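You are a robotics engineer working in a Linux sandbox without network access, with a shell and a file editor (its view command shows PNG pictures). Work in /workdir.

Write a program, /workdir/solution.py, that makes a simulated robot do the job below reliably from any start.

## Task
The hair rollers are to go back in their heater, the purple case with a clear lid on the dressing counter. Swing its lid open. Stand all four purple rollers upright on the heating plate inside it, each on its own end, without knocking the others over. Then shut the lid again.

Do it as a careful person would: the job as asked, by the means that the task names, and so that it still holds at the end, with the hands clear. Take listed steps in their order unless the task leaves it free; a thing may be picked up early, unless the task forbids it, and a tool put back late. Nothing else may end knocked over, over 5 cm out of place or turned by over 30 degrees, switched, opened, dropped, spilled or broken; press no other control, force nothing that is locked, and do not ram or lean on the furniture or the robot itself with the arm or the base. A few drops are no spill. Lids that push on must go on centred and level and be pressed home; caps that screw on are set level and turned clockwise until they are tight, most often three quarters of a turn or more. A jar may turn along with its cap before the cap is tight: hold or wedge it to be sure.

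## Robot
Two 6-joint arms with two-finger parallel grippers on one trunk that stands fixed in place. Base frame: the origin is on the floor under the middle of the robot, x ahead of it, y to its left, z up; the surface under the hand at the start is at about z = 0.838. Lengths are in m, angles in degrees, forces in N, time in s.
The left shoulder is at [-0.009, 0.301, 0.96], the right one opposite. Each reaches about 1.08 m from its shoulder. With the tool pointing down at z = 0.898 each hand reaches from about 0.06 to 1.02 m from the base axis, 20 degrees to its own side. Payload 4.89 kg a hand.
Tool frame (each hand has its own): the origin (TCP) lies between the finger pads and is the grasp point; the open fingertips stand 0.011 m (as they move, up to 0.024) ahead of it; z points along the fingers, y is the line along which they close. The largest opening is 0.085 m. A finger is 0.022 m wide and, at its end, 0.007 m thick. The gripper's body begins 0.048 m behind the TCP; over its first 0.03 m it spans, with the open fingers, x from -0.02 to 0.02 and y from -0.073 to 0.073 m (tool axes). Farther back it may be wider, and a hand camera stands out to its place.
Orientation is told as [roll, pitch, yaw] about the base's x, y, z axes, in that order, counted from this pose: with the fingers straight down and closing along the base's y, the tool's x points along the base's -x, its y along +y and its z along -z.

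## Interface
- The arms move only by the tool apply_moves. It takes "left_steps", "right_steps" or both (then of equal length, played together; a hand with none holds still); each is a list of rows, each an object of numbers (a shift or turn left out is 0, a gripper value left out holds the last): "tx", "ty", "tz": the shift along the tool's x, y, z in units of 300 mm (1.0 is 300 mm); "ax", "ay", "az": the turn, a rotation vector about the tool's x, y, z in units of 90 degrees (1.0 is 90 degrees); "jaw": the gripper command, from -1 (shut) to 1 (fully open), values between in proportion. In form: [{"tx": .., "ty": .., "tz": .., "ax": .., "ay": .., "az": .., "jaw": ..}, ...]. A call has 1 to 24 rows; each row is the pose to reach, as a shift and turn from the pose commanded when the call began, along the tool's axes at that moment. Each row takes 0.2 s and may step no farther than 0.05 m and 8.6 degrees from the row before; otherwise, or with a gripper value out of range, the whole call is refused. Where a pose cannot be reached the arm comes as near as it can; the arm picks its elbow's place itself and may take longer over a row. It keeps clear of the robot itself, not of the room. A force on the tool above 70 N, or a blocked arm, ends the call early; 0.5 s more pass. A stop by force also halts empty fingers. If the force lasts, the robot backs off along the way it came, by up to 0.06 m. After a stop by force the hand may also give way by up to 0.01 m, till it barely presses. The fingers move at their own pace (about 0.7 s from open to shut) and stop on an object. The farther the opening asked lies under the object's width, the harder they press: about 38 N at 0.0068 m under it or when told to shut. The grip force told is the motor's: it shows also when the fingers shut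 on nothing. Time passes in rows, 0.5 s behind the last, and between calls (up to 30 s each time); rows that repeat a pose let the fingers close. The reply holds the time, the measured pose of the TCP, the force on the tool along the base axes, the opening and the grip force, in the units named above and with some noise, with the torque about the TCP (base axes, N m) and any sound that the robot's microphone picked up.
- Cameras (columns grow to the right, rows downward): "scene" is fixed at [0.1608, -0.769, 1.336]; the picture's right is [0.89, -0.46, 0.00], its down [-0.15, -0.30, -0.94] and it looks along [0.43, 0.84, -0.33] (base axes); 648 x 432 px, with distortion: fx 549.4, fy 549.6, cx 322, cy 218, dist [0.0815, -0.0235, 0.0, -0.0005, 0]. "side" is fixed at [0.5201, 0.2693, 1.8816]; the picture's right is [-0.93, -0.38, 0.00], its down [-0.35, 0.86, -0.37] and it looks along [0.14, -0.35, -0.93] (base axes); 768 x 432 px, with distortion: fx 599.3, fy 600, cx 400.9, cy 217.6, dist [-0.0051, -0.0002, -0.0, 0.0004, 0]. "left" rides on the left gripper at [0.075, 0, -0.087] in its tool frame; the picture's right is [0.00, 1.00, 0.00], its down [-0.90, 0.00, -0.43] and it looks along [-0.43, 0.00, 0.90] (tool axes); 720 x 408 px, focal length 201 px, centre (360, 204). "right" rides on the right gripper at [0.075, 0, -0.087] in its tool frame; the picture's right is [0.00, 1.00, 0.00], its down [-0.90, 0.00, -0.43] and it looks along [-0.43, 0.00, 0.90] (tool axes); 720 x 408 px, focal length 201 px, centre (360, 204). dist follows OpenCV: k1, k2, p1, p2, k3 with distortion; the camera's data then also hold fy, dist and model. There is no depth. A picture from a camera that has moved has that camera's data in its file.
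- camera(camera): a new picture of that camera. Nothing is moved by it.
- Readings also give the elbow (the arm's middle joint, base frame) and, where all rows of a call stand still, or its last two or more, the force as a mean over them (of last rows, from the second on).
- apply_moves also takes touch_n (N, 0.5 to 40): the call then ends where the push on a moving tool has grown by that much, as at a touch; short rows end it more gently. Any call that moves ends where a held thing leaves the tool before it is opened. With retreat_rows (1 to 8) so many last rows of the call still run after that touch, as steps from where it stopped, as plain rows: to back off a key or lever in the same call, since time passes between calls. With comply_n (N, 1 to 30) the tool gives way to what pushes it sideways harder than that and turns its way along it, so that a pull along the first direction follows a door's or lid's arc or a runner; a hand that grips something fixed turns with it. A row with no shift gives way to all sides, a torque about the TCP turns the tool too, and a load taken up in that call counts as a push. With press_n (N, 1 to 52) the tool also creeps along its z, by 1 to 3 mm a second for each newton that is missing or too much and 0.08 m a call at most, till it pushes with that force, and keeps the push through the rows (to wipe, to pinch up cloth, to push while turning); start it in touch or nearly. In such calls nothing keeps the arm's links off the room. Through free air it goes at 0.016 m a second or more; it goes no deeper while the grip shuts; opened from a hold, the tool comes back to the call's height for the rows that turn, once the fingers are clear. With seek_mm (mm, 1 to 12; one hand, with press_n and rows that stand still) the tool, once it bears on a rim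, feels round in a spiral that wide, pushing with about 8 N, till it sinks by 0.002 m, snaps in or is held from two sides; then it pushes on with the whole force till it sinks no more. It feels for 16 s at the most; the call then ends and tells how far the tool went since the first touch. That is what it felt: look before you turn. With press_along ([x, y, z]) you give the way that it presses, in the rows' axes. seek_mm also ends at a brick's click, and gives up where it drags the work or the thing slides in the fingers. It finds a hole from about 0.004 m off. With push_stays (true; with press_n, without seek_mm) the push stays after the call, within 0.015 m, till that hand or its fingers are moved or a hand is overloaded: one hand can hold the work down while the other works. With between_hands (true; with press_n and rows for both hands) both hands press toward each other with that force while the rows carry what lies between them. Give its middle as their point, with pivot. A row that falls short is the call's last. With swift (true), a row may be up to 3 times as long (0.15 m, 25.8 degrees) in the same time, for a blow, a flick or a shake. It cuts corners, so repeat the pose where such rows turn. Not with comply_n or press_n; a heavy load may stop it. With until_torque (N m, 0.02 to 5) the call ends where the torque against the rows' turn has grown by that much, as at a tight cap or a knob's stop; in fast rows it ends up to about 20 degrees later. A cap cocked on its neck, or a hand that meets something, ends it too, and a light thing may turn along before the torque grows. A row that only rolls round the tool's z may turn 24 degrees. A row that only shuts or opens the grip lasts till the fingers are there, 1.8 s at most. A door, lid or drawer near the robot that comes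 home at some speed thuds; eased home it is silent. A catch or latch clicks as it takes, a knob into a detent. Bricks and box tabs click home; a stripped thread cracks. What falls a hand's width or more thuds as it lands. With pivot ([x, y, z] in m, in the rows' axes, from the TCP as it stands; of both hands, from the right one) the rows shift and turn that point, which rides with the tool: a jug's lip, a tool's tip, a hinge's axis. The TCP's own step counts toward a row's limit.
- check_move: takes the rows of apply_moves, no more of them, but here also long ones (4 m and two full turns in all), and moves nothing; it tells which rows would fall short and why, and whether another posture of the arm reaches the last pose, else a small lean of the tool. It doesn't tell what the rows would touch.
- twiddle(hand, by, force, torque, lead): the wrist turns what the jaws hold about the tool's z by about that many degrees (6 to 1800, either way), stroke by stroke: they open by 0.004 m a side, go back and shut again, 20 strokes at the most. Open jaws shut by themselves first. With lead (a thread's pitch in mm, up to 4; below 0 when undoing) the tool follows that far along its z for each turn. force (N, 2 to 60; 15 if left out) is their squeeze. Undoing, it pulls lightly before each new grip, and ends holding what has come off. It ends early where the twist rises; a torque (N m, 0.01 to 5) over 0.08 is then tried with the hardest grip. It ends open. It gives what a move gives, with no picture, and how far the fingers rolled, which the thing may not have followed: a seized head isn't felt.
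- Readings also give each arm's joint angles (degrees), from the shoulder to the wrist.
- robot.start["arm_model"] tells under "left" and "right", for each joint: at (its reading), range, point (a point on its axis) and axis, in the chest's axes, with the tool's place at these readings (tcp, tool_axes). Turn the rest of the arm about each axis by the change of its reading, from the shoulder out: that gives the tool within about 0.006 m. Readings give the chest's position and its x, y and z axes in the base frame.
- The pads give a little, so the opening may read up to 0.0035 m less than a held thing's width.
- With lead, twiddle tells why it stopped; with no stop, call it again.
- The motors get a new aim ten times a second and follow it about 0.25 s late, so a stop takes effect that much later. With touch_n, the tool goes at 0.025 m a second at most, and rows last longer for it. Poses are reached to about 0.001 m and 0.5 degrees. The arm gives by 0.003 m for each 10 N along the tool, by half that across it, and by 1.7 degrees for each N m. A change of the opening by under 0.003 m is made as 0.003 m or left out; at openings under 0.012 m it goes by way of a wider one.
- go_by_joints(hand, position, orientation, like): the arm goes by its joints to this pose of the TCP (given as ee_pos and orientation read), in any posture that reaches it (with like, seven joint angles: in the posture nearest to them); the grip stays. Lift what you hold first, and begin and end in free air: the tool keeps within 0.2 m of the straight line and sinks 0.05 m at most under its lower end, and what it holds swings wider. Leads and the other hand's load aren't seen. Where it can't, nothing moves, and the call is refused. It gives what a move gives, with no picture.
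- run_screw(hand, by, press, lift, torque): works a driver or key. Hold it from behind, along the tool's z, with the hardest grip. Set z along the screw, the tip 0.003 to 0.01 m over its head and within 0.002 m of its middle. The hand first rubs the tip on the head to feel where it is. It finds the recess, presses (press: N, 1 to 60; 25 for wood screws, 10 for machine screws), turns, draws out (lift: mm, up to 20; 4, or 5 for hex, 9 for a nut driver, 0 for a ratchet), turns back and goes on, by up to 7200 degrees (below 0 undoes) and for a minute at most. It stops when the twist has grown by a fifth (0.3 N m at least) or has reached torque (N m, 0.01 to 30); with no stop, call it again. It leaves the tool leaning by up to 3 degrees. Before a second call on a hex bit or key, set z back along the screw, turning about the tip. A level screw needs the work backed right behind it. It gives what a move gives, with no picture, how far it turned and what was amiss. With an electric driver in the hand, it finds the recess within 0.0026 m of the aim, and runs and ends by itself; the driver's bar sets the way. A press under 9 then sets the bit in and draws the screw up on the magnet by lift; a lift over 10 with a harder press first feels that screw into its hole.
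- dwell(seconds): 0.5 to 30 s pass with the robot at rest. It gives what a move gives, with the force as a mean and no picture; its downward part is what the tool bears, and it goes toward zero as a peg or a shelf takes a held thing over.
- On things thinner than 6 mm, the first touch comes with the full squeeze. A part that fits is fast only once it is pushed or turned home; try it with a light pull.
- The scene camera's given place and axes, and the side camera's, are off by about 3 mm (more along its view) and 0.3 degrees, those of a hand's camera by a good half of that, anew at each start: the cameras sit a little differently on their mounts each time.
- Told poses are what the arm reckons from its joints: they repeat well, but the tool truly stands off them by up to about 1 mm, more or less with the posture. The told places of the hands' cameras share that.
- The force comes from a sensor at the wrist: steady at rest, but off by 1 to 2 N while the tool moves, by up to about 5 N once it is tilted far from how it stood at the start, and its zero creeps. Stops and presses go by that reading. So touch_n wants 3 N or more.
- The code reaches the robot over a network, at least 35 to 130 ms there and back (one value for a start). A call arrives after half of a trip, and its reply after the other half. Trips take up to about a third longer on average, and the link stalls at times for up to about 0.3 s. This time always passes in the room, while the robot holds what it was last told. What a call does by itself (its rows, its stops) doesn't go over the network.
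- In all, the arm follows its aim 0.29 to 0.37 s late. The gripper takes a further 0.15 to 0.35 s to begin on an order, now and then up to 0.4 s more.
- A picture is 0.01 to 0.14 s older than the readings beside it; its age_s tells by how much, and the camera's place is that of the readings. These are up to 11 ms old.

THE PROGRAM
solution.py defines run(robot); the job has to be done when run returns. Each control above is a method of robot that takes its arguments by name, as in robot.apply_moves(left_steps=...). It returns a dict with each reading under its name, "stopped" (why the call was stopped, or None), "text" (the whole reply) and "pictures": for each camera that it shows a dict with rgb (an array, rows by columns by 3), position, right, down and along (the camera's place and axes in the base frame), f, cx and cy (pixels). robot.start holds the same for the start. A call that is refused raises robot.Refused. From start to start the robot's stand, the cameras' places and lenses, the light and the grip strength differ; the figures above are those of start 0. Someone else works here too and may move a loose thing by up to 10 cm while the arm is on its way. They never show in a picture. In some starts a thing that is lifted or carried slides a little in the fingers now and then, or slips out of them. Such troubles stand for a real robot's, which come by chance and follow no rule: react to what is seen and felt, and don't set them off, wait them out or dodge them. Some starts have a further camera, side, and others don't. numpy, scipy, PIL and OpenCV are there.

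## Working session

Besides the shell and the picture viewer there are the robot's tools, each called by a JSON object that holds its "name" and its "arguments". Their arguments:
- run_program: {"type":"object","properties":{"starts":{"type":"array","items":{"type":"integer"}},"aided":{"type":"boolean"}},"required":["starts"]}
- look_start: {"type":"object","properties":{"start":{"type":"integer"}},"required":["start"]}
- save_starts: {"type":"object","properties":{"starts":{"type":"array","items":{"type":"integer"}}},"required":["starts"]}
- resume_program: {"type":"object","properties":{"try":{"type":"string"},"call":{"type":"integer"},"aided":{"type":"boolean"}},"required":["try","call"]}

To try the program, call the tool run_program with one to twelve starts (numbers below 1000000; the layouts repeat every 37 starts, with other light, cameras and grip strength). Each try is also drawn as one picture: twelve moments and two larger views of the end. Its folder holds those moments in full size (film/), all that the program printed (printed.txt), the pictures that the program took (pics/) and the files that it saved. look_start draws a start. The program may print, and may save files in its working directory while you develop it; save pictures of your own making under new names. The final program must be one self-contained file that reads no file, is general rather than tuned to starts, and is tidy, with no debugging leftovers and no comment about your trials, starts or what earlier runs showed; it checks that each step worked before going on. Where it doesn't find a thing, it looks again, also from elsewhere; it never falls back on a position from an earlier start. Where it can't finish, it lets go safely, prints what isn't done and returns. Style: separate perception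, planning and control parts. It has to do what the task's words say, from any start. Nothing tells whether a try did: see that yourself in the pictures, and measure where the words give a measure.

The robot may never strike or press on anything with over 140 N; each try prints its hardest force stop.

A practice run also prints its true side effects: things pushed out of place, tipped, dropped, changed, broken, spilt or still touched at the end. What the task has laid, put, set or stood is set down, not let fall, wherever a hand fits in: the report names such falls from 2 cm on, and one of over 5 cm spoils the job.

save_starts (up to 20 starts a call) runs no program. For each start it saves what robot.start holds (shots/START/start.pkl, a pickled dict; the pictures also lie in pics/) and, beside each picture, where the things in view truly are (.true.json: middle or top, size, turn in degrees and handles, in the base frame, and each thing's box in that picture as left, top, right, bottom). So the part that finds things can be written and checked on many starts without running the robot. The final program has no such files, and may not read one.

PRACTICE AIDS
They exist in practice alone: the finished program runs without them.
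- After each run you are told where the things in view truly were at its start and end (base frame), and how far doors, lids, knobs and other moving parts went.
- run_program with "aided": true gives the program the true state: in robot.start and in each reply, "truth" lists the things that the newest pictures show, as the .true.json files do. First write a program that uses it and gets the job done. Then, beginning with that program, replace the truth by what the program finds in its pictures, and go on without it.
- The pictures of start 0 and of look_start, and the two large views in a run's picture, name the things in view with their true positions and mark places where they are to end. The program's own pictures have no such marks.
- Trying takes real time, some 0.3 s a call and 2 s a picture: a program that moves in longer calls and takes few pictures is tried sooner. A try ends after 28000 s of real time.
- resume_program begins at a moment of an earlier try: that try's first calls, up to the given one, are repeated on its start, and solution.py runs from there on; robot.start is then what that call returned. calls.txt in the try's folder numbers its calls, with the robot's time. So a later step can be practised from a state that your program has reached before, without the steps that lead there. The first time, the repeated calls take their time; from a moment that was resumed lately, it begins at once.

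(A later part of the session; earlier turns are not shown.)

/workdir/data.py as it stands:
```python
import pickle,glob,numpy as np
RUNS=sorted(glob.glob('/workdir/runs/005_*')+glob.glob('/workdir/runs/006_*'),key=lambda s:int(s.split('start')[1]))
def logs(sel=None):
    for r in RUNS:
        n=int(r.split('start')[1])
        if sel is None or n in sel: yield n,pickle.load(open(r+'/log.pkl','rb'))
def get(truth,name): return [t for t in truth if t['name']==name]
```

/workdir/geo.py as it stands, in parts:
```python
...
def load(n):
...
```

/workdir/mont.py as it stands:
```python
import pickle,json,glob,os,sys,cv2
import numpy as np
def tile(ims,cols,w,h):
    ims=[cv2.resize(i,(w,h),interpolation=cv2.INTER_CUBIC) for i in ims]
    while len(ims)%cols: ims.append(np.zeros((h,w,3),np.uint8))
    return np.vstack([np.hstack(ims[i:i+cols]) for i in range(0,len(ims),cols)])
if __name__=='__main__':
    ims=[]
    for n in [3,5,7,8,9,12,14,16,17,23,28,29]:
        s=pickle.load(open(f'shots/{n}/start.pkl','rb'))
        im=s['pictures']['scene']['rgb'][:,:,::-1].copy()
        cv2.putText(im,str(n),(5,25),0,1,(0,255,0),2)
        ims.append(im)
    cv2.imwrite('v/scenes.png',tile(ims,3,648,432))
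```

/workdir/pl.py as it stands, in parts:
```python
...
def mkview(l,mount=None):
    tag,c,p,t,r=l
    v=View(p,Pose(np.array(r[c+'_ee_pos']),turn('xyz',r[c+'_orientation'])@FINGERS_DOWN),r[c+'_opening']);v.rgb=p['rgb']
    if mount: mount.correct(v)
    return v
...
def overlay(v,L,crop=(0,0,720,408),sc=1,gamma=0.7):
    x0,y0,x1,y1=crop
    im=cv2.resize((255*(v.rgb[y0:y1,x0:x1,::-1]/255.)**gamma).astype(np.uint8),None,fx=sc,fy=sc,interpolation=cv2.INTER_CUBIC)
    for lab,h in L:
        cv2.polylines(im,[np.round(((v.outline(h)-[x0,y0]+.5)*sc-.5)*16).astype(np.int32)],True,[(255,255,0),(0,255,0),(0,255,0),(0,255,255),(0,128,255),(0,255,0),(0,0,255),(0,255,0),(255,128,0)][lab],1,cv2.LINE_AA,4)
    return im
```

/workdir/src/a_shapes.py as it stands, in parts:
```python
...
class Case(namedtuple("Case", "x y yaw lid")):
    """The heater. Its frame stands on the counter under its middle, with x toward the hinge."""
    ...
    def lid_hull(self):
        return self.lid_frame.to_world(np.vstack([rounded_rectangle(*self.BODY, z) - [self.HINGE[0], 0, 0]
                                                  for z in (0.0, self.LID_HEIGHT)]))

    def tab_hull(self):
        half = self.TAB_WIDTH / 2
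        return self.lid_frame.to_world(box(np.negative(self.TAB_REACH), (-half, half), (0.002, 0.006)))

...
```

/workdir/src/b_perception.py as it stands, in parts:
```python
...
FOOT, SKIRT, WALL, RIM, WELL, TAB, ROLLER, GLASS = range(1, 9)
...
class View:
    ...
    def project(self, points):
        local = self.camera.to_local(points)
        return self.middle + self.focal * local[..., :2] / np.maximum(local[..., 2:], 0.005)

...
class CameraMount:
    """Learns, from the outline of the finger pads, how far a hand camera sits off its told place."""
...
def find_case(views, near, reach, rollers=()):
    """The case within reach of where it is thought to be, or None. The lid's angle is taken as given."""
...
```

View /workdir/runs/008_start17/film.png

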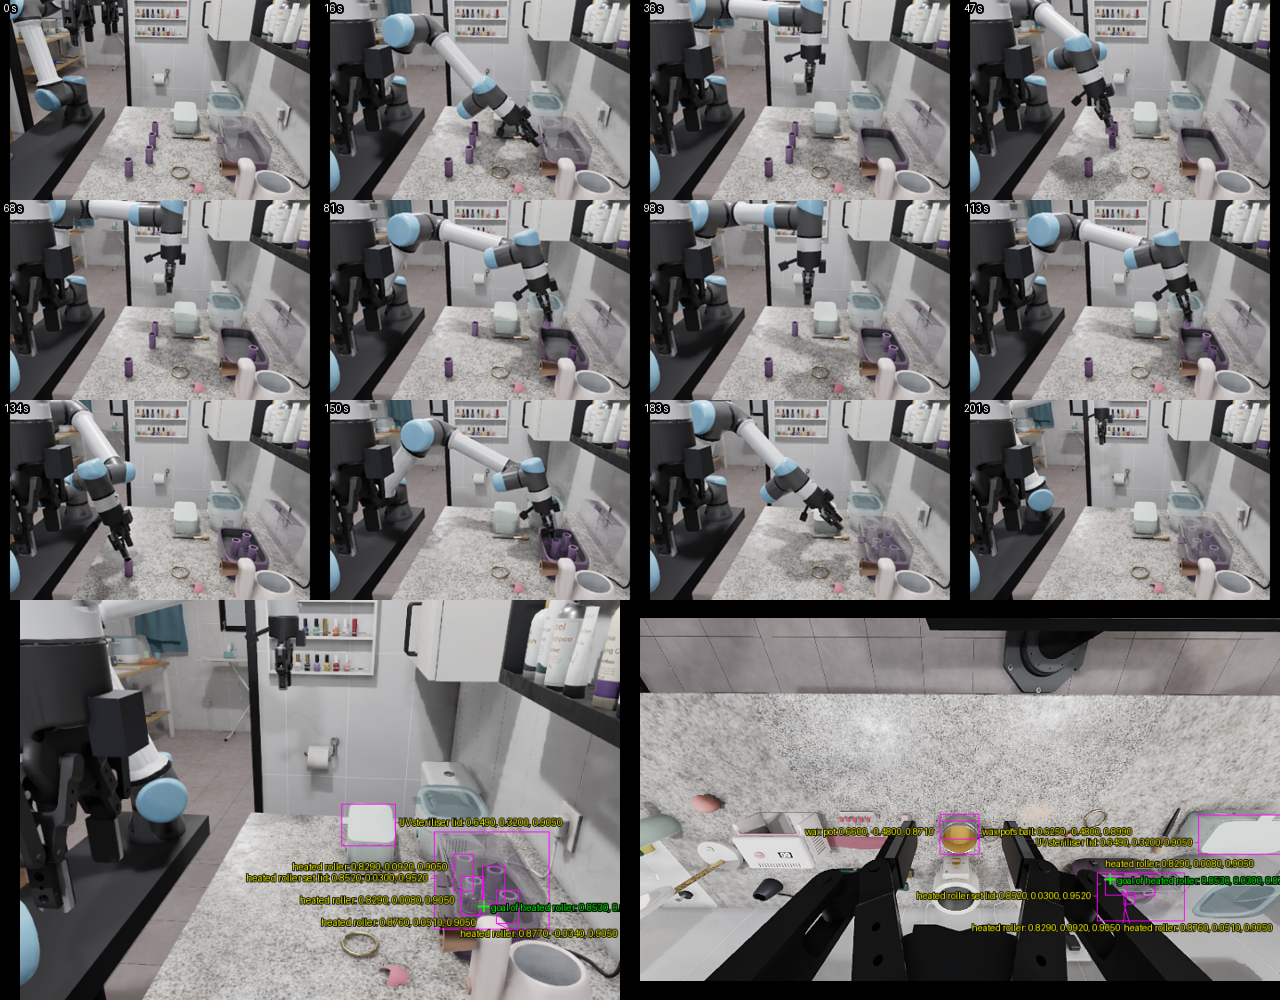

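{"name": "run_program", "arguments": {"starts": [1041,2903,7754,15338,48211,90467,133705,286114,402559,571920,733846,918273]}}

```text
start 1041: the program ran to its end; ended at 216 s after 142 calls; force stops 0; side effects: none; picture: runs/009_start1041/film.png
truly, at the start (base frame, m): heated roller set lid middle [0.849, 0.03, 0.952], turned to -0.0 degrees (shut 0.0, open 105.0); heated roller middle [0.515, 0.181, 0.87], turned -90.0 degrees; roller set's heating plate top [0.85, 0.03, 0.873], turned -90.0 degrees; heated roller middle [0.515, 0.081, 0.87], turned -90.0 degrees; heated roller middle [0.515, -0.019, 0.87], turned -90.0 degrees; heated roller middle [0.455, -0.099, 0.87], turned -90.0 degrees; UV steriliser lid middle [0.649, 0.32, 0.905], turned to -0.0 degrees (shut 0.0, open 105.0); UV steriliser start button middle [0.594, 0.25, 0.868], slid to -0.0 (shut 0.0, open 0.002); UV steriliser middle [0.65, 0.32, 0.868], turned -90.0 degrees; ultrasonic cleaner lid middle [0.839, 0.34, 0.96], turned to -0.0 degrees (shut 0.0, open 105.0); ultrasonic cleaner start button middle [0.764, 0.315, 0.881], slid to -0.0 (shut 0.0, open 0.002); steamer nozzle middle [0.746, -0.25, 1.003], turned to -0.0 degrees (shut 0.0, open 30.0); make-up brush middle [0.674, 0.165, 0.849], turned -90.0 degrees; ultrasonic cleaner middle [0.84, 0.34, 0.895], turned -90.0 degrees
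truly, at the end (base frame, m): heated roller set lid middle [0.852, 0.03, 0.952], turned to -0.0 degrees (shut 0.0, open 105.0); heated roller middle [0.829, 0.009, 0.905], turned -89.0 degrees; roller set's heating plate top [0.854, 0.03, 0.873], turned -90.0 degrees; heated roller middle [0.877, 0.051, 0.905], turned -90.0 degrees; heated roller middle [0.878, -0.033, 0.905], turned -90.0 degrees; heated roller middle [0.828, 0.093, 0.905], turned -89.0 degrees; wax pot's bail middle [0.625, -0.48, 0.899], turned to -0.0 degrees (shut 0.0, open 180.0); UV steriliser lid middle [0.649, 0.32, 0.905], turned to -0.0 degrees (shut 0.0, open 105.0); wax pot middle [0.66, -0.48, 0.871], turned -90.0 degrees
truly, parts that move: heated roller set lid turns from 0 (shut) to 105 (open) degrees: -0 at the start, -0 to 100.2 on the way, -0 at the end; UV steriliser lid turns from 0 (shut) to 105 (open) degrees: -0 at the start, -0 to -0 on the way, -0 at the end; UV steriliser start button slides from 0 (shut) to 2 (open) mm: -0 at the start, -0 to -0 on the way, -0 at the end; ultrasonic cleaner lid turns from 0 (shut) to 105 (open) degrees: -0 at the start, -0 to -0 on the way, -0 at the end; ultrasonic cleaner start button slides from 0 (shut) to 2 (open) mm: -0 at the start, -0 to -0 on the way, -0 at the end; steamer nozzle turns from 0 (shut) to 30 (open) degrees: -0 at the start, -0 to -0 on the way, -0 at the end; wax pot's bail turns from 0 (shut) to 180 (open) degrees: -0 at the start, -0 to -0 on the way, -0 at the end; heated roller set switch turns from 0 (shut) to 14 (open) degrees: -0 at the start, -0 to -0 on the way, -0 at the end
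TOUCH [-0.03029105 -0.00022874  0.1542    ]
Done.

start 2903: the program ran to its end; ended at 200 s after 142 calls; force stops 0; side effects: none; picture: runs/009_start2903/film.png
truly, at the start (base frame, m): heated roller set lid middle [0.849, 0.03, 0.952], turned to -0.0 degrees (shut 0.0, open 105.0); heated roller middle [0.515, 0.181, 0.87], turned -90.0 degrees; roller set's heating plate top [0.85, 0.03, 0.873], turned -90.0 degrees; heated roller middle [0.515, 0.081, 0.87], turned -90.0 degrees; heated roller middle [0.515, -0.019, 0.87], turned -90.0 degrees; heated roller middle [0.455, -0.099, 0.87], turned -90.0 degrees
truly, at the end (base frame, m): heated roller set lid middle [0.851, 0.031, 0.952], turned to -0.0 degrees (shut 0.0, open 105.0); heated roller middle [0.828, 0.011, 0.905], turned -90.0 degrees; roller set's heating plate top [0.852, 0.031, 0.873], turned -90.0 degrees; heated roller middle [0.876, 0.053, 0.905], turned -90.0 degrees; heated roller middle [0.877, -0.032, 0.905], turned -90.0 degrees; heated roller middle [0.828, 0.094, 0.905], turned -90.0 degrees; wax pot's bail middle [0.625, -0.48, 0.899], turned to -0.0 degrees (shut 0.0, open 180.0); UV steriliser lid middle [0.649, 0.32, 0.905], turned to -0.0 degrees (shut 0.0, open 105.0); wax pot middle [0.66, -0.48, 0.871], turned -90.0 degrees
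truly, parts that move: heated roller set lid turns from 0 (shut) to 105 (open) degrees: -0 at the start, -0 to 100.5 on the way, -0 at the end; wax pot's bail turns from 0 (shut) to 180 (open) degrees: -0 at the start, -0 to -0 on the way, -0 at the end; heated roller set switch turns from 0 (shut) to 14 (open) degrees: -0 at the start, -0 to -0 on the way, -0 at the end; ultrasonic cleaner lid turns from 0 (shut) to 105 (open) degrees: -0 at the start, -0 to -0 on the way, -0 at the end; ultrasonic cleaner start button slides from 0 (shut) to 2 (open) mm: -0 at the start, -0 to -0 on the way, -0 at the end; steamer nozzle turns from 0 (shut) to 30 (open) degrees: -0 at the start, -0 to -0 on the way, -0 at the end; facial steamer power button slides from 0 (shut) to 2 (open) mm: -0 at the start, -0 to -0 on the way, -0 at the end; UV steriliser start button slides from 0 (shut) to 2 (open) mm: -0 at the start, -0 to -0 on the way, -0 at the end
TOUCH [-0.02954692  0.00029892  0.154     ]
Done.

start 7754: the program ran to its end; ended at 194 s after 142 calls; force stops 0; side effects: none; picture: runs/009_start7754/film.png
truly, at the start (base frame, m): heated roller set lid middle [0.849, 0.03, 0.952], turned to -0.0 degrees (shut 0.0, open 105.0); heated roller middle [0.515, 0.181, 0.87], turned -90.0 degrees; roller set's heating plate top [0.85, 0.03, 0.873], turned -90.0 degrees; heated roller middle [0.515, 0.081, 0.87], turned -90.0 degrees; heated roller middle [0.515, -0.019, 0.87], turned -90.0 degrees; heated roller middle [0.455, -0.099, 0.87], turned -90.0 degrees; UV steriliser start button middle [0.594, 0.25, 0.868], slid to -0.0 (shut 0.0, open 0.002); UV steriliser lid middle [0.649, 0.32, 0.905], turned to -0.0 degrees (shut 0.0,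 open 105.0)
truly, at the end (base frame, m): heated roller set lid middle [0.85, 0.03, 0.952], turned to -0.0 degrees (shut 0.0, open 105.0); heated roller middle [0.828, 0.008, 0.905], turned -90.0 degrees; roller set's heating plate top [0.851, 0.03, 0.873], turned -90.0 degrees; heated roller middle [0.876, 0.051, 0.905], turned -89.0 degrees; heated roller middle [0.876, -0.034, 0.905], turned -90.0 degrees; heated roller middle [0.826, 0.092, 0.905], turned -90.0 degrees; wax pot's bail middle [0.625, -0.48, 0.899], turned to -0.0 degrees (shut 0.0, open 180.0); UV steriliser lid middle [0.649, 0.32, 0.905], turned to -0.0 degrees (shut 0.0, open 105.0); wax pot middle [0.66, -0.48, 0.871], turned -90.0 degrees
truly, parts that move: heated roller set lid turns from 0 (shut) to 105 (open) degrees: -0 at the start, -0 to 99.5 on the way, -0 at the end; UV steriliser start button slides from 0 (shut) to 2 (open) mm: -0 at the start, -0 to -0 on the way, -0 at the end; UV steriliser lid turns from 0 (shut) to 105 (open) degrees: -0 at the start, -0 to -0 on the way, -0 at the end; wax pot's bail turns from 0 (shut) to 180 (open) degrees: -0 at the start, -0 to -0 on the way, -0 at the end; heated roller set switch turns from 0 (shut) to 14 (open) degrees: -0 at the start, -0 to -0 on the way, -0 at the end; ultrasonic cleaner lid turns from 0 (shut) to 105 (open) degrees: -0 at the start, -0 to -0 on the way, -0 at the end; ultrasonic cleaner start button slides from 0 (shut) to 2 (open) mm: -0 at the start, -0 to -0 on the way, -0 at the end; steamer nozzle turns from 0 (shut) to 30 (open) degrees: -0 at the start, -0 to -0 on the way, -0 at the end
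TOUCH [-0.03019292 -0.0002854   0.1534    ]
Done.

start 15338: the program ran to its end; ended at 198 s after 142 calls; force stops 0; side effects: none; picture: runs/009_start15338/film.png
truly, at the start (base frame, m): heated roller set lid middle [0.849, -0.07, 0.952], turned to -0.0 degrees (shut 0.0, open 105.0); heated roller middle [0.515, 0.081, 0.87], turned -90.0 degrees; roller set's heating plate top [0.85, -0.07, 0.873], turned -90.0 degrees; heated roller middle [0.515, -0.019, 0.87], turned -90.0 degrees; heated roller middle [0.515, -0.119, 0.87], turned -90.0 degrees; heated roller middle [0.455, -0.199, 0.87], turned -90.0 degrees; steamer nozzle middle [0.746, -0.35, 1.003], turned to -0.0 degrees (shut 0.0, open 30.0); UV steriliser start button middle [0.594, 0.15, 0.868], slid to -0.0 (shut 0.0, open 0.002); UV steriliser lid middle [0.649, 0.22, 0.905], turned to -0.0 degrees (shut 0.0, open 105.0)
truly, at the end (base frame, m): heated roller set lid middle [0.849, -0.069, 0.952], turned to -0.0 degrees (shut 0.0, open 105.0); heated roller middle [0.826, -0.089, 0.905], turned -90.0 degrees; roller set's heating plate top [0.85, -0.069, 0.873], turned -90.0 degrees; heated roller middle [0.874, -0.047, 0.905], turned -84.0 degrees; heated roller middle [0.874, -0.131, 0.905], turned -90.0 degrees; heated roller middle [0.827, -0.005, 0.905], turned -83.0 degrees; wax pot's bail middle [0.625, -0.58, 0.899], turned to -0.0 degrees (shut 0.0, open 180.0); steamer nozzle middle [0.746, -0.35, 1.003], turned to -0.0 degrees (shut 0.0, open 30.0); wax pot middle [0.66, -0.58, 0.871], turned -90.0 degrees
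truly, parts that move: heated roller set lid turns from 0 (shut) to 105 (open) degrees: -0 at the start, -0 to 100.2 on the way, -0 at the end; steamer nozzle turns from 0 (shut) to 30 (open) degrees: -0 at the start, -0 to -0 on the way, -0 at the end; UV steriliser start button slides from 0 (shut) to 2 (open) mm: -0 at the start, -0 to -0 on the way, -0 at the end; UV steriliser lid turns from 0 (shut) to 105 (open) degrees: -0 at the start, -0 to -0 on the way, -0 at the end; heated roller set switch turns from 0 (shut) to 14 (open) degrees: -0 at the start, -0 to -0 on the way, -0 at the end; ultrasonic cleaner lid turns from 0 (shut) to 105 (open) degrees: -0 at the start, -0 to -0 on the way, -0 at the end; ultrasonic cleaner start button slides from 0 (shut) to 2 (open) mm: -0 at the start, -0 to -0 on the way, -0 at the end; facial steamer power button slides from 0 (shut) to 2 (open) mm: -0 at the start, -0 to -0 on the way, -0 at the end
TOUCH [-0.02981632  0.0002004   0.1547    ]
Done.

start 48211: the program ran to its end; ended at 201 s after 142 calls; force stops 0; side effects: none; picture: runs/009_start48211/film.png
truly, at the start (base frame, m): heated roller set lid middle [0.849, -0.07, 0.952], turned to -0.0 degrees (shut 0.0, open 105.0); heated roller middle [0.515, 0.081, 0.87], turned -90.0 degrees; heated roller middle [0.515, -0.019, 0.87], turned -90.0 degrees; heated roller middle [0.515, -0.119, 0.87], turned -90.0 degrees; heated roller middle [0.455, -0.199, 0.87], turned -90.0 degrees; UV steriliser lid middle [0.649, 0.22, 0.905], turned to -0.0 degrees (shut 0.0, open 105.0); UV steriliser start button middle [0.594, 0.15, 0.868], slid to -0.0 (shut 0.0, open 0.002); UV steriliser middle [0.65, 0.22, 0.868], turned -90.0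 degrees; ultrasonic cleaner lid middle [0.839, 0.24, 0.96], turned to -0.0 degrees (shut 0.0, open 105.0); ultrasonic cleaner start button middle [0.764, 0.215, 0.881], slid to -0.0 (shut 0.0, open 0.002); make-up brush middle [0.674, 0.065, 0.849], turned -90.0 degrees; steamer nozzle middle [0.746, -0.35, 1.003], turned to -0.0 degrees (shut 0.0, open 30.0)
truly, at the end (base frame, m): heated roller set lid middle [0.853, -0.072, 0.952], turned to -0.0 degrees (shut 0.0, open 105.0); heated roller middle [0.83, -0.093, 0.905], turned -90.0 degrees; roller set's heating plate top [0.855, -0.072, 0.873], turned -91.0 degrees; heated roller middle [0.878, -0.052, 0.905], turned -90.0 degrees; heated roller middle [0.877, -0.137, 0.905], turned -90.0 degrees; heated roller middle [0.831, -0.01, 0.905], turned -90.0 degrees; wax pot's bail middle [0.625, -0.58, 0.899], turned to -0.0 degrees (shut 0.0, open 180.0); steamer nozzle middle [0.746, -0.35, 1.003], turned to -0.0 degrees (shut 0.0, open 30.0); wax pot middle [0.66, -0.58, 0.871], turned -90.0 degrees
truly, parts that move: heated roller set lid turns from 0 (shut) to 105 (open) degrees: -0 at the start, -0 to 100 on the way, -0 at the end; UV steriliser lid turns from 0 (shut) to 105 (open) degrees: -0 at the start, -0 to -0 on the way, -0 at the end; UV steriliser start button slides from 0 (shut) to 2 (open) mm: -0 at the start, -0 to -0 on the way, -0 at the end; ultrasonic cleaner lid turns from 0 (shut) to 105 (open) degrees: -0 at the start, -0 to -0 on the way, -0 at the end; ultrasonic cleaner start button slides from 0 (shut) to 2 (open) mm: -0 at the start, -0 to -0 on the way, -0 at the end; steamer nozzle turns from 0 (shut) to 30 (open) degrees: -0 at the start, -0 to -0 on the way, -0 at the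 end; heated roller set switch turns from 0 (shut) to 14 (open) degrees: -0 at the start, -0 to -0 on the way, -0 at the end; facial steamer power button slides from 0 (shut) to 2 (open) mm: -0 at the start, -0 to -0 on the way, -0 at the end
TOUCH [-3.04049711e-02 -3.50145903e-05  1.54900000e-01]
Done.

start 90467: the program ran to its end; ended at 196 s after 142 calls; force stops 0; side effects: none; picture: runs/009_start90467/film.png
truly, at the start (base frame, m): heated roller set lid middle [0.849, -0.02, 0.952], turned to -0.0 degrees (shut 0.0, open 105.0); heated roller middle [0.515, 0.131, 0.87], turned -90.0 degrees; roller set's heating plate top [0.85, -0.02, 0.873], turned -90.0 degrees; heated roller middle [0.515, 0.031, 0.87], turned -90.0 degrees; heated roller middle [0.515, -0.069, 0.87], turned -90.0 degrees; heated roller middle [0.455, -0.149, 0.87], turned -90.0 degrees; steamer nozzle middle [0.746, -0.3, 1.003], turned to -0.0 degrees (shut 0.0, open 30.0); UV steriliser lid middle [0.649, 0.27, 0.905], turned to -0.0 degrees (shut 0.0, open 105.0); UV steriliser start button middle [0.594, 0.2, 0.868], slid to -0.0 (shut 0.0, open 0.002); UV steriliser middle [0.65, 0.27, 0.868], turned -90.0 degrees; facial steamer power button middle [0.77, -0.3, 0.928], slid to -0.0 (shut 0.0, open 0.002); silver bangle middle [0.63, -0.12, 0.842], turned -90.0 degrees; dental retainer middle [0.691, -0.186, 0.844], turned -70.0 degrees; ultrasonic cleaner start button middle [0.764, 0.265, 0.881], slid to -0.0 (shut 0.0, open 0.002); ultrasonic cleaner lid middle [0.839, 0.29, 0.96], turned to -0.0 degrees (shut 0.0, open 105.0); make-up brush middle [0.674, 0.115, 0.849], turned -90.0 degrees
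truly, at the end (base frame, m): heated roller set lid middle [0.852, -0.021, 0.952], turned to -0.0 degrees (shut 0.0, open 105.0); heated roller middle [0.83, -0.043, 0.905], turned -89.0 degrees; roller set's heating plate top [0.853, -0.021, 0.873], turned -90.0 degrees; heated roller middle [0.877, -0.001, 0.905], turned -90.0 degrees; heated roller middle [0.877, -0.085, 0.905], turned -90.0 degrees; heated roller middle [0.829, 0.04, 0.905], turned -89.0 degrees; wax pot's bail middle [0.625, -0.53, 0.899], turned to -0.0 degrees (shut 0.0, open 180.0); steamer nozzle middle [0.746, -0.3, 1.003], turned to -0.0 degrees (shut 0.0, open 30.0); wax pot middle [0.66, -0.53, 0.871], turned -90.0 degrees; UV steriliser lid middle [0.649, 0.27, 0.905], turned to -0.0 degrees (shut 0.0, open 105.0)
truly, parts that move: heated roller set lid turns from 0 (shut) to 105 (open) degrees: -0 at the start, -0 to 99.7 on the way, -0 at the end; steamer nozzle turns from 0 (shut) to 30 (open) degrees: -0 at the start, -0 to -0 on the way, -0 at the end; UV steriliser lid turns from 0 (shut) to 105 (open) degrees: -0 at the start, -0 to -0 on the way, -0 at the end; UV steriliser start button slides from 0 (shut) to 2 (open) mm: -0 at the start, -0 to -0 on the way, -0 at the end; facial steamer power button slides from 0 (shut) to 2 (open) mm: -0 at the start, -0 to -0 on the way, -0 at the end; ultrasonic cleaner start button slides from 0 (shut) to 2 (open) mm: -0 at the start, -0 to -0 on the way, -0 at the end; ultrasonic cleaner lid turns from 0 (shut) to 105 (open) degrees: -0 at the start, -0 to -0 on the way, -0 at the end; heated roller set switch turns from 0 (shut) to 14 (open) degrees: -0 at the start, -0 to -0 on the way, -0 at the end
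TOUCH [-0.02919893  0.00046129  0.1545    ]
Done.

start 133705: the program ran to its end; ended at 202 s after 142 calls; force stops 0; side effects: none; picture: runs/009_start133705/film.png
truly, at the start (base frame, m): heated roller set lid middle [0.849, 0.03, 0.952], turned to -0.0 degrees (shut 0.0, open 105.0); heated roller middle [0.515, 0.181, 0.87], turned -90.0 degrees; roller set's heating plate top [0.85, 0.03, 0.873], turned -90.0 degrees; heated roller middle [0.515, 0.081, 0.87], turned -90.0 degrees; heated roller middle [0.515, -0.019, 0.87], turned -90.0 degrees; heated roller middle [0.455, -0.099, 0.87], turned -90.0 degrees; UV steriliser start button middle [0.594, 0.25, 0.868], slid to -0.0 (shut 0.0, open 0.002)
truly, at the end (base frame, m): heated roller set lid middle [0.85, 0.031, 0.952], turned to -0.0 degrees (shut 0.0, open 105.0); heated roller middle [0.829, 0.009, 0.905], turned -89.0 degrees; roller set's heating plate top [0.851, 0.031, 0.873], turned -89.0 degrees; heated roller middle [0.875, 0.052, 0.905], turned -98.0 degrees; heated roller middle [0.877, -0.032, 0.905], turned -90.0 degrees; heated roller middle [0.825, 0.093, 0.905], turned -89.0 degrees; wax pot's bail middle [0.625, -0.48, 0.899], turned to -0.0 degrees (shut 0.0, open 180.0); UV steriliser lid middle [0.649, 0.32, 0.905], turned to -0.0 degrees (shut 0.0, open 105.0); wax pot middle [0.66, -0.48, 0.871], turned -90.0 degrees
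truly, parts that move: heated roller set lid turns from 0 (shut) to 105 (open) degrees: -0 at the start, -0 to 99.9 on the way, -0 at the end; UV steriliser start button slides from 0 (shut) to 2 (open) mm: -0 at the start, -0 to -0 on the way, -0 at the end; wax pot's bail turns from 0 (shut) to 180 (open) degrees: -0 at the start, -0 to -0 on the way, -0 at the end; heated roller set switch turns from 0 (shut) to 14 (open) degrees: -0 at the start, -0 to -0 on the way, -0 at the end; ultrasonic cleaner lid turns from 0 (shut) to 105 (open) degrees: -0 at the start, -0 to -0 on the way, -0 at the end; ultrasonic cleaner start button slides from 0 (shut) to 2 (open) mm: -0 at the start, -0 to -0 on the way, -0 at the end; steamer nozzle turns from 0 (shut) to 30 (open) degrees: -0 at the start, -0 to -0 on the way, -0 at the end; facial steamer power button slides from 0 (shut) to 2 (open) mm: -0 at the start, -0 to -0 on the way, -0 at the end
TOUCH [-0.02992507  0.0001954   0.1534    ]
Done.

start 286114: the program ran to its end; ended at 208 s after 142 calls; force stops 0; side effects: none; picture: runs/009_start286114/film.png
truly, at the start (base frame, m): heated roller set lid middle [0.799, -0.02, 0.952], turned to -0.0 degrees (shut 0.0, open 105.0); heated roller middle [0.465, 0.131, 0.87], turned -90.0 degrees; roller set's heating plate top [0.8, -0.02, 0.873], turned -90.0 degrees; heated roller middle [0.465, 0.031, 0.87], turned -90.0 degrees; heated roller middle [0.465, -0.069, 0.87], turned -90.0 degrees; heated roller middle [0.405, -0.149, 0.87], turned -90.0 degrees; UV steriliser start button middle [0.543, 0.2, 0.868], slid to -0.0 (shut 0.0, open 0.002); UV steriliser lid middle [0.599, 0.27, 0.905], turned to -0.0 degrees (shut 0.0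, open 105.0)
truly, at the end (base frame, m): heated roller set lid middle [0.801, -0.021, 0.952], turned to -0.0 degrees (shut 0.0, open 105.0); heated roller middle [0.778, -0.042, 0.905], turned -90.0 degrees; roller set's heating plate top [0.802, -0.021, 0.873], turned -90.0 degrees; heated roller middle [0.827, 0.0, 0.905], turned -90.0 degrees; heated roller middle [0.825, -0.084, 0.905], turned -89.0 degrees; heated roller middle [0.778, 0.043, 0.905], turned -90.0 degrees; wax pot's bail middle [0.575, -0.53, 0.899], turned to -0.0 degrees (shut 0.0, open 180.0); steamer nozzle middle [0.696, -0.3, 1.003], turned to -0.0 degrees (shut 0.0, open 30.0); wax pot middle [0.61, -0.53, 0.871], turned -90.0 degrees; UV steriliser lid middle [0.599, 0.27, 0.905], turned to -0.0 degrees (shut 0.0, open 105.0); spectacles middle [0.63, -0.4, 0.848], turned -90.0 degrees
truly, parts that move: heated roller set lid turns from 0 (shut) to 105 (open) degrees: -0 at the start, -0 to 100.2 on the way, -0 at the end; UV steriliser start button slides from 0 (shut) to 2 (open) mm: -0 at the start, -0 to -0 on the way, -0 at the end; UV steriliser lid turns from 0 (shut) to 105 (open) degrees: -0 at the start, -0 to -0 on the way, -0 at the end; heated roller set switch turns from 0 (shut) to 14 (open) degrees: -0 at the start, -0 to -0 on the way, -0 at the end; ultrasonic cleaner lid turns from 0 (shut) to 105 (open) degrees: -0 at the start, -0 to -0 on the way, -0 at the end; ultrasonic cleaner start button slides from 0 (shut) to 2 (open) mm: -0 at the start, -0 to -0 on the way, -0 at the end; steamer nozzle turns from 0 (shut) to 30 (open) degrees: -0 at the start, -0 to -0 on the way, -0 at the end; facial steamer power button slides from 0 (shut) to 2 (open) mm: -0 at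 the start, -0 to -0 on the way, -0 at the end
TOUCH [-3.02046200e-02 -3.11467187e-05  1.54000000e-01]
Done.

start 402559: the program ran to its end; ended at 198 s after 142 calls; force stops 0; side effects: none; picture: runs/009_start402559/film.png
truly, at the start (base frame, m): heated roller set lid middle [0.799, -0.02, 0.952], turned to -0.0 degrees (shut 0.0, open 105.0); heated roller middle [0.465, 0.131, 0.87], turned -90.0 degrees; roller set's heating plate top [0.8, -0.02, 0.873], turned -90.0 degrees; heated roller middle [0.465, 0.031, 0.87], turned -90.0 degrees; heated roller middle [0.465, -0.069, 0.87], turned -90.0 degrees; heated roller middle [0.405, -0.149, 0.87], turned -90.0 degrees; UV steriliser lid middle [0.599, 0.27, 0.905], turned to -0.0 degrees (shut 0.0, open 105.0); UV steriliser middle [0.6, 0.27, 0.868], turned -90.0 degrees; make-up brush middle [0.624, 0.115, 0.849], turned -90.0 degrees
truly, at the end (base frame, m): heated roller set lid middle [0.802, -0.02, 0.952], turned to -0.0 degrees (shut 0.0, open 105.0); heated roller middle [0.779, -0.041, 0.905], turned -89.0 degrees; roller set's heating plate top [0.804, -0.02, 0.873], turned -90.0 degrees; heated roller middle [0.827, -0.083, 0.905], turned -84.0 degrees; heated roller middle [0.828, 0.001, 0.905], turned -90.0 degrees; heated roller middle [0.78, 0.043, 0.905], turned -90.0 degrees; wax pot's bail middle [0.575, -0.53, 0.899], turned to -0.0 degrees (shut 0.0, open 180.0); steamer nozzle middle [0.696, -0.3, 1.003], turned to -0.0 degrees (shut 0.0, open 30.0); wax pot middle [0.61, -0.53, 0.871], turned -90.0 degrees; UV steriliser lid middle [0.599, 0.27, 0.905], turned to -0.0 degrees (shut 0.0, open 105.0); spectacles middle [0.63, -0.4, 0.848],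 turned -90.0 degrees
truly, parts that move: heated roller set lid turns from 0 (shut) to 105 (open) degrees: -0 at the start, -0 to 100.4 on the way, -0 at the end; UV steriliser lid turns from 0 (shut) to 105 (open) degrees: -0 at the start, -0 to -0 on the way, -0 at the end; heated roller set switch turns from 0 (shut) to 14 (open) degrees: -0 at the start, -0 to -0 on the way, -0 at the end; ultrasonic cleaner lid turns from 0 (shut) to 105 (open) degrees: -0 at the start, -0 to -0 on the way, -0 at the end; ultrasonic cleaner start button slides from 0 (shut) to 2 (open) mm: -0 at the start, -0 to -0 on the way, -0 at the end; steamer nozzle turns from 0 (shut) to 30 (open) degrees: -0 at the start, -0 to -0 on the way, -0 at the end; facial steamer power button slides from 0 (shut) to 2 (open) mm: -0 at the start, -0 to -0 on the way, -0 at the end; UV steriliser start button slides from 0 (shut) to 2 (open) mm: -0 at the start, -0 to -0 on the way, -0 at the end
TOUCH [-0.03003651 -0.0005434   0.1552    ]
Done.

start 571920: the program ran to its end; ended at 197 s after 142 calls; force stops 0; side effects: none; picture: runs/009_start571920/film.png
truly, at the start (base frame, m): heated roller set lid middle [0.799, -0.02, 0.952], turned to -0.0 degrees (shut 0.0, open 105.0); heated roller middle [0.465, 0.131, 0.87], turned -90.0 degrees; roller set's heating plate top [0.8, -0.02, 0.873], turned -90.0 degrees; heated roller middle [0.465, 0.031, 0.87], turned -90.0 degrees; heated roller middle [0.465, -0.069, 0.87], turned -90.0 degrees; heated roller middle [0.405, -0.149, 0.87], turned -90.0 degrees; steamer nozzle middle [0.696, -0.3, 1.003], turned to -0.0 degrees (shut 0.0, open 30.0)
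truly, at the end (base frame, m): heated roller set lid middle [0.8, -0.019, 0.952], turned to -0.0 degrees (shut 0.0, open 105.0); heated roller middle [0.778, -0.039, 0.905], turned -91.0 degrees; roller set's heating plate top [0.802, -0.019, 0.873], turned -90.0 degrees; heated roller middle [0.825, 0.003, 0.905], turned -90.0 degrees; heated roller middle [0.826, -0.081, 0.905], turned -90.0 degrees; heated roller middle [0.777, 0.045, 0.905], turned -97.0 degrees; wax pot's bail middle [0.575, -0.53, 0.899], turned to -0.0 degrees (shut 0.0, open 180.0); steamer nozzle middle [0.696, -0.3, 1.003], turned to -0.0 degrees (shut 0.0, open 30.0); wax pot middle [0.61, -0.53, 0.871], turned -90.0 degrees; UV steriliser lid middle [0.599, 0.27, 0.905], turned to -0.0 degrees (shut 0.0, open 105.0); spectacles middle [0.63, -0.4, 0.848], turned -90.0 degrees
truly, parts that move: heated roller set lid turns from 0 (shut) to 105 (open) degrees: -0 at the start, -0 to 100.2 on the way, -0 at the end; steamer nozzle turns from 0 (shut) to 30 (open) degrees: -0 at the start, -0 to -0 on the way, -0 at the end; UV steriliser lid turns from 0 (shut) to 105 (open) degrees: -0 at the start, -0 to -0 on the way, -0 at the end; heated roller set switch turns from 0 (shut) to 14 (open) degrees: -0 at the start, -0 to -0 on the way, -0 at the end; ultrasonic cleaner lid turns from 0 (shut) to 105 (open) degrees: -0 at the start, -0 to -0 on the way, -0 at the end; ultrasonic cleaner start button slides from 0 (shut) to 2 (open) mm: -0 at the start, -0 to -0 on the way, -0 at the end; facial steamer power button slides from 0 (shut) to 2 (open) mm: -0 at the start, -0 to -0 on the way, -0 at the end; UV steriliser start button slides from 0 (shut) to 2 (open) mm: -0 at the start, -0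 to -0 on the way, -0 at the end
TOUCH [-3.03864802e-02 -2.43411695e-05  1.54000000e-01]
Done.

start 733846: the program ran to its end; ended at 213 s after 142 calls; force stops 0; side effects: none; picture: runs/009_start733846/film.png
truly, at the start (base frame, m): heated roller set lid middle [0.849, -0.02, 0.952], turned to -0.0 degrees (shut 0.0, open 105.0); heated roller middle [0.515, 0.131, 0.87], turned -90.0 degrees; roller set's heating plate top [0.85, -0.02, 0.873], turned -90.0 degrees; heated roller middle [0.515, 0.031, 0.87], turned -90.0 degrees; heated roller middle [0.515, -0.069, 0.87], turned -90.0 degrees; heated roller middle [0.455, -0.149, 0.87], turned -90.0 degrees; steamer nozzle middle [0.746, -0.3, 1.003], turned to -0.0 degrees (shut 0.0, open 30.0)
truly, at the end (base frame, m): heated roller set lid middle [0.849, -0.022, 0.952], turned to -0.0 degrees (shut 0.0, open 105.0); heated roller middle [0.827, -0.044, 0.905], turned -90.0 degrees; roller set's heating plate top [0.85, -0.022, 0.873], turned -90.0 degrees; heated roller middle [0.875, -0.001, 0.905], turned -89.0 degrees; heated roller middle [0.875, -0.086, 0.905], turned -90.0 degrees; heated roller middle [0.827, 0.04, 0.905], turned -89.0 degrees; wax pot's bail middle [0.625, -0.53, 0.899], turned to -0.0 degrees (shut 0.0, open 180.0); steamer nozzle middle [0.746, -0.3, 1.003], turned to -0.0 degrees (shut 0.0, open 30.0); wax pot middle [0.66, -0.53, 0.871], turned -90.0 degrees; UV steriliser lid middle [0.649, 0.27, 0.905], turned to -0.0 degrees (shut 0.0, open 105.0)
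truly, parts that move: heated roller set lid turns from 0 (shut) to 105 (open) degrees: -0 at the start, -0 to 99.5 on the way, -0 at the end; steamer nozzle turns from 0 (shut) to 30 (open) degrees: -0 at the start, -0 to -0 on the way, -0 at the end; UV steriliser lid turns from 0 (shut) to 105 (open) degrees: -0 at the start, -0 to -0 on the way, -0 at the end; heated roller set switch turns from 0 (shut) to 14 (open) degrees: -0 at the start, -0 to -0 on the way, -0 at the end; ultrasonic cleaner lid turns from 0 (shut) to 105 (open) degrees: -0 at the start, -0 to -0 on the way, -0 at the end; ultrasonic cleaner start button slides from 0 (shut) to 2 (open) mm: -0 at the start, -0 to -0 on the way, -0 at the end; facial steamer power button slides from 0 (shut) to 2 (open) mm: -0 at the start, -0 to -0 on the way, -0 at the end; UV steriliser start button slides from 0 (shut) to 2 (open) mm: -0 at the start, -0 to -0 on the way, -0 at the end
TOUCH [-0.03056585 -0.00025464  0.1544    ]
Done.

start 918273: the program ran to its end; ended at 200 s after 142 calls; force stops 0; side effects: none; picture: runs/009_start918273/film.png
truly, at the start (base frame, m): heated roller set lid middle [0.799, -0.02, 0.952], turned to -0.0 degrees (shut 0.0, open 105.0); heated roller middle [0.465, 0.131, 0.87], turned -90.0 degrees; roller set's heating plate top [0.8, -0.02, 0.873], turned -90.0 degrees; heated roller middle [0.465, 0.031, 0.87], turned -90.0 degrees; heated roller middle [0.465, -0.069, 0.87], turned -90.0 degrees; heated roller middle [0.405, -0.149, 0.87], turned -90.0 degrees; steamer nozzle middle [0.696, -0.3, 1.003], turned to -0.0 degrees (shut 0.0, open 30.0); facial steamer power button middle [0.72, -0.3, 0.928], slid to -0.0 (shut 0.0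, open 0.002); silver bangle middle [0.58, -0.12, 0.842], turned -90.0 degrees; dental retainer middle [0.641, -0.186, 0.844], turned -70.0 degrees; styling mousse can middle [0.914, -0.232, 1.337], turned -79.0 degrees; heated roller set switch middle [0.726, -0.095, 0.873], turned to -0.0 degrees (shut 0.0, open 14.0); shampoo bottle middle [0.919, -0.15, 1.333], turned -101.0 degrees; facial steamer middle [0.795, -0.3, 0.933], turned -90.0 degrees; spectacles middle [0.63, -0.4, 0.848], turned -90.0 degrees; UV steriliser start button middle [0.544, 0.2, 0.868], slid to -0.0 (shut 0.0, open 0.002)
truly, at the end (base frame, m): heated roller set lid middle [0.799, -0.022, 0.952], turned to -0.0 degrees (shut 0.0, open 105.0); heated roller middle [0.777, -0.044, 0.905], turned -90.0 degrees; roller set's heating plate top [0.8, -0.022, 0.873], turned -90.0 degrees; heated roller middle [0.824, -0.001, 0.905], turned -90.0 degrees; heated roller middle [0.825, -0.086, 0.905], turned -90.0 degrees; heated roller middle [0.776, 0.039, 0.905], turned -90.0 degrees; wax pot's bail middle [0.575, -0.53, 0.899], turned to -0.0 degrees (shut 0.0, open 180.0); steamer nozzle middle [0.696, -0.3, 1.003], turned to -0.0 degrees (shut 0.0, open 30.0); wax pot middle [0.61, -0.53, 0.871], turned -90.0 degrees; UV steriliser lid middle [0.599, 0.27, 0.905], turned to -0.0 degrees (shut 0.0, open 105.0); spectacles middle [0.63, -0.4, 0.848], turned -90.0 degrees
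truly, parts that move: heated roller set lid turns from 0 (shut) to 105 (open) degrees: -0 at the start, -0 to 100 on the way, -0 at the end; steamer nozzle turns from 0 (shut) to 30 (open) degrees: -0 at the start, -0 to -0 on the way, -0 at the end; facial steamer power button slides from 0 (shut) to 2 (open) mm: -0 at the start, -0 to -0 on the way, -0 at the end; heated roller set switch turns from 0 (shut) to 14 (open) degrees: -0 at the start, -0 to -0 on the way, -0 at the end; UV steriliser start button slides from 0 (shut) to 2 (open) mm: -0 at the start, -0 to -0 on the way, -0 at the end; UV steriliser lid turns from 0 (shut) to 105 (open) degrees: -0 at the start, -0 to -0 on the way, -0 at the end; ultrasonic cleaner lid turns from 0 (shut) to 105 (open) degrees: -0 at the start, -0 to -0 on the way, -0 at the end; ultrasonic cleaner start button slides from 0 (shut) to 2 (open) mm: -0 at the start, -0 to -0 on the way, -0 at the end
TOUCH [-0.02961804  0.00044917  0.154     ]
Done.
```

```bash
cd /workdir && cat >> pl.py <<'E'
import pickle,glob,re
def newlogs(pat='runs/00[89]_*'):
    for r in sorted(glob.glob('/workdir/'+pat),key=lambda s:int(s.split('start')[1])):
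        log=pickle.load(open(r+'/log.pkl','rb'));m=CameraMount()
        for l in log[:8]: mkview(l,m)
        yield int(r.split('start')[1]),log,m
E
python3 - <<'E'
from pl import *
ims=[]
for n,log,m in newlogs('runs/008_start1[57]'):
    vs=[mkview(log[i],m) for i in (38,39)]
    c=find_case(vs,Case(vs[0].tool.position[0]+0.065,vs[0].tool.position[1]-0.045,0,99.5),0.1).thing
    for i in (40,42,43):
        v=mkview(log[i],m);p=v.project(c.tab_hull()).mean(0).astype(int)
        ims.append(overlay(v,[(TAB,c.tab_hull()),(GLASS,c.lid_hull())],(p[0]-60,p[1]-40,p[0]+60,p[1]+40),5))
cv2.imwrite('v/c.png',tile(ims,3,600,400))
E
```

```text
(no output)
```

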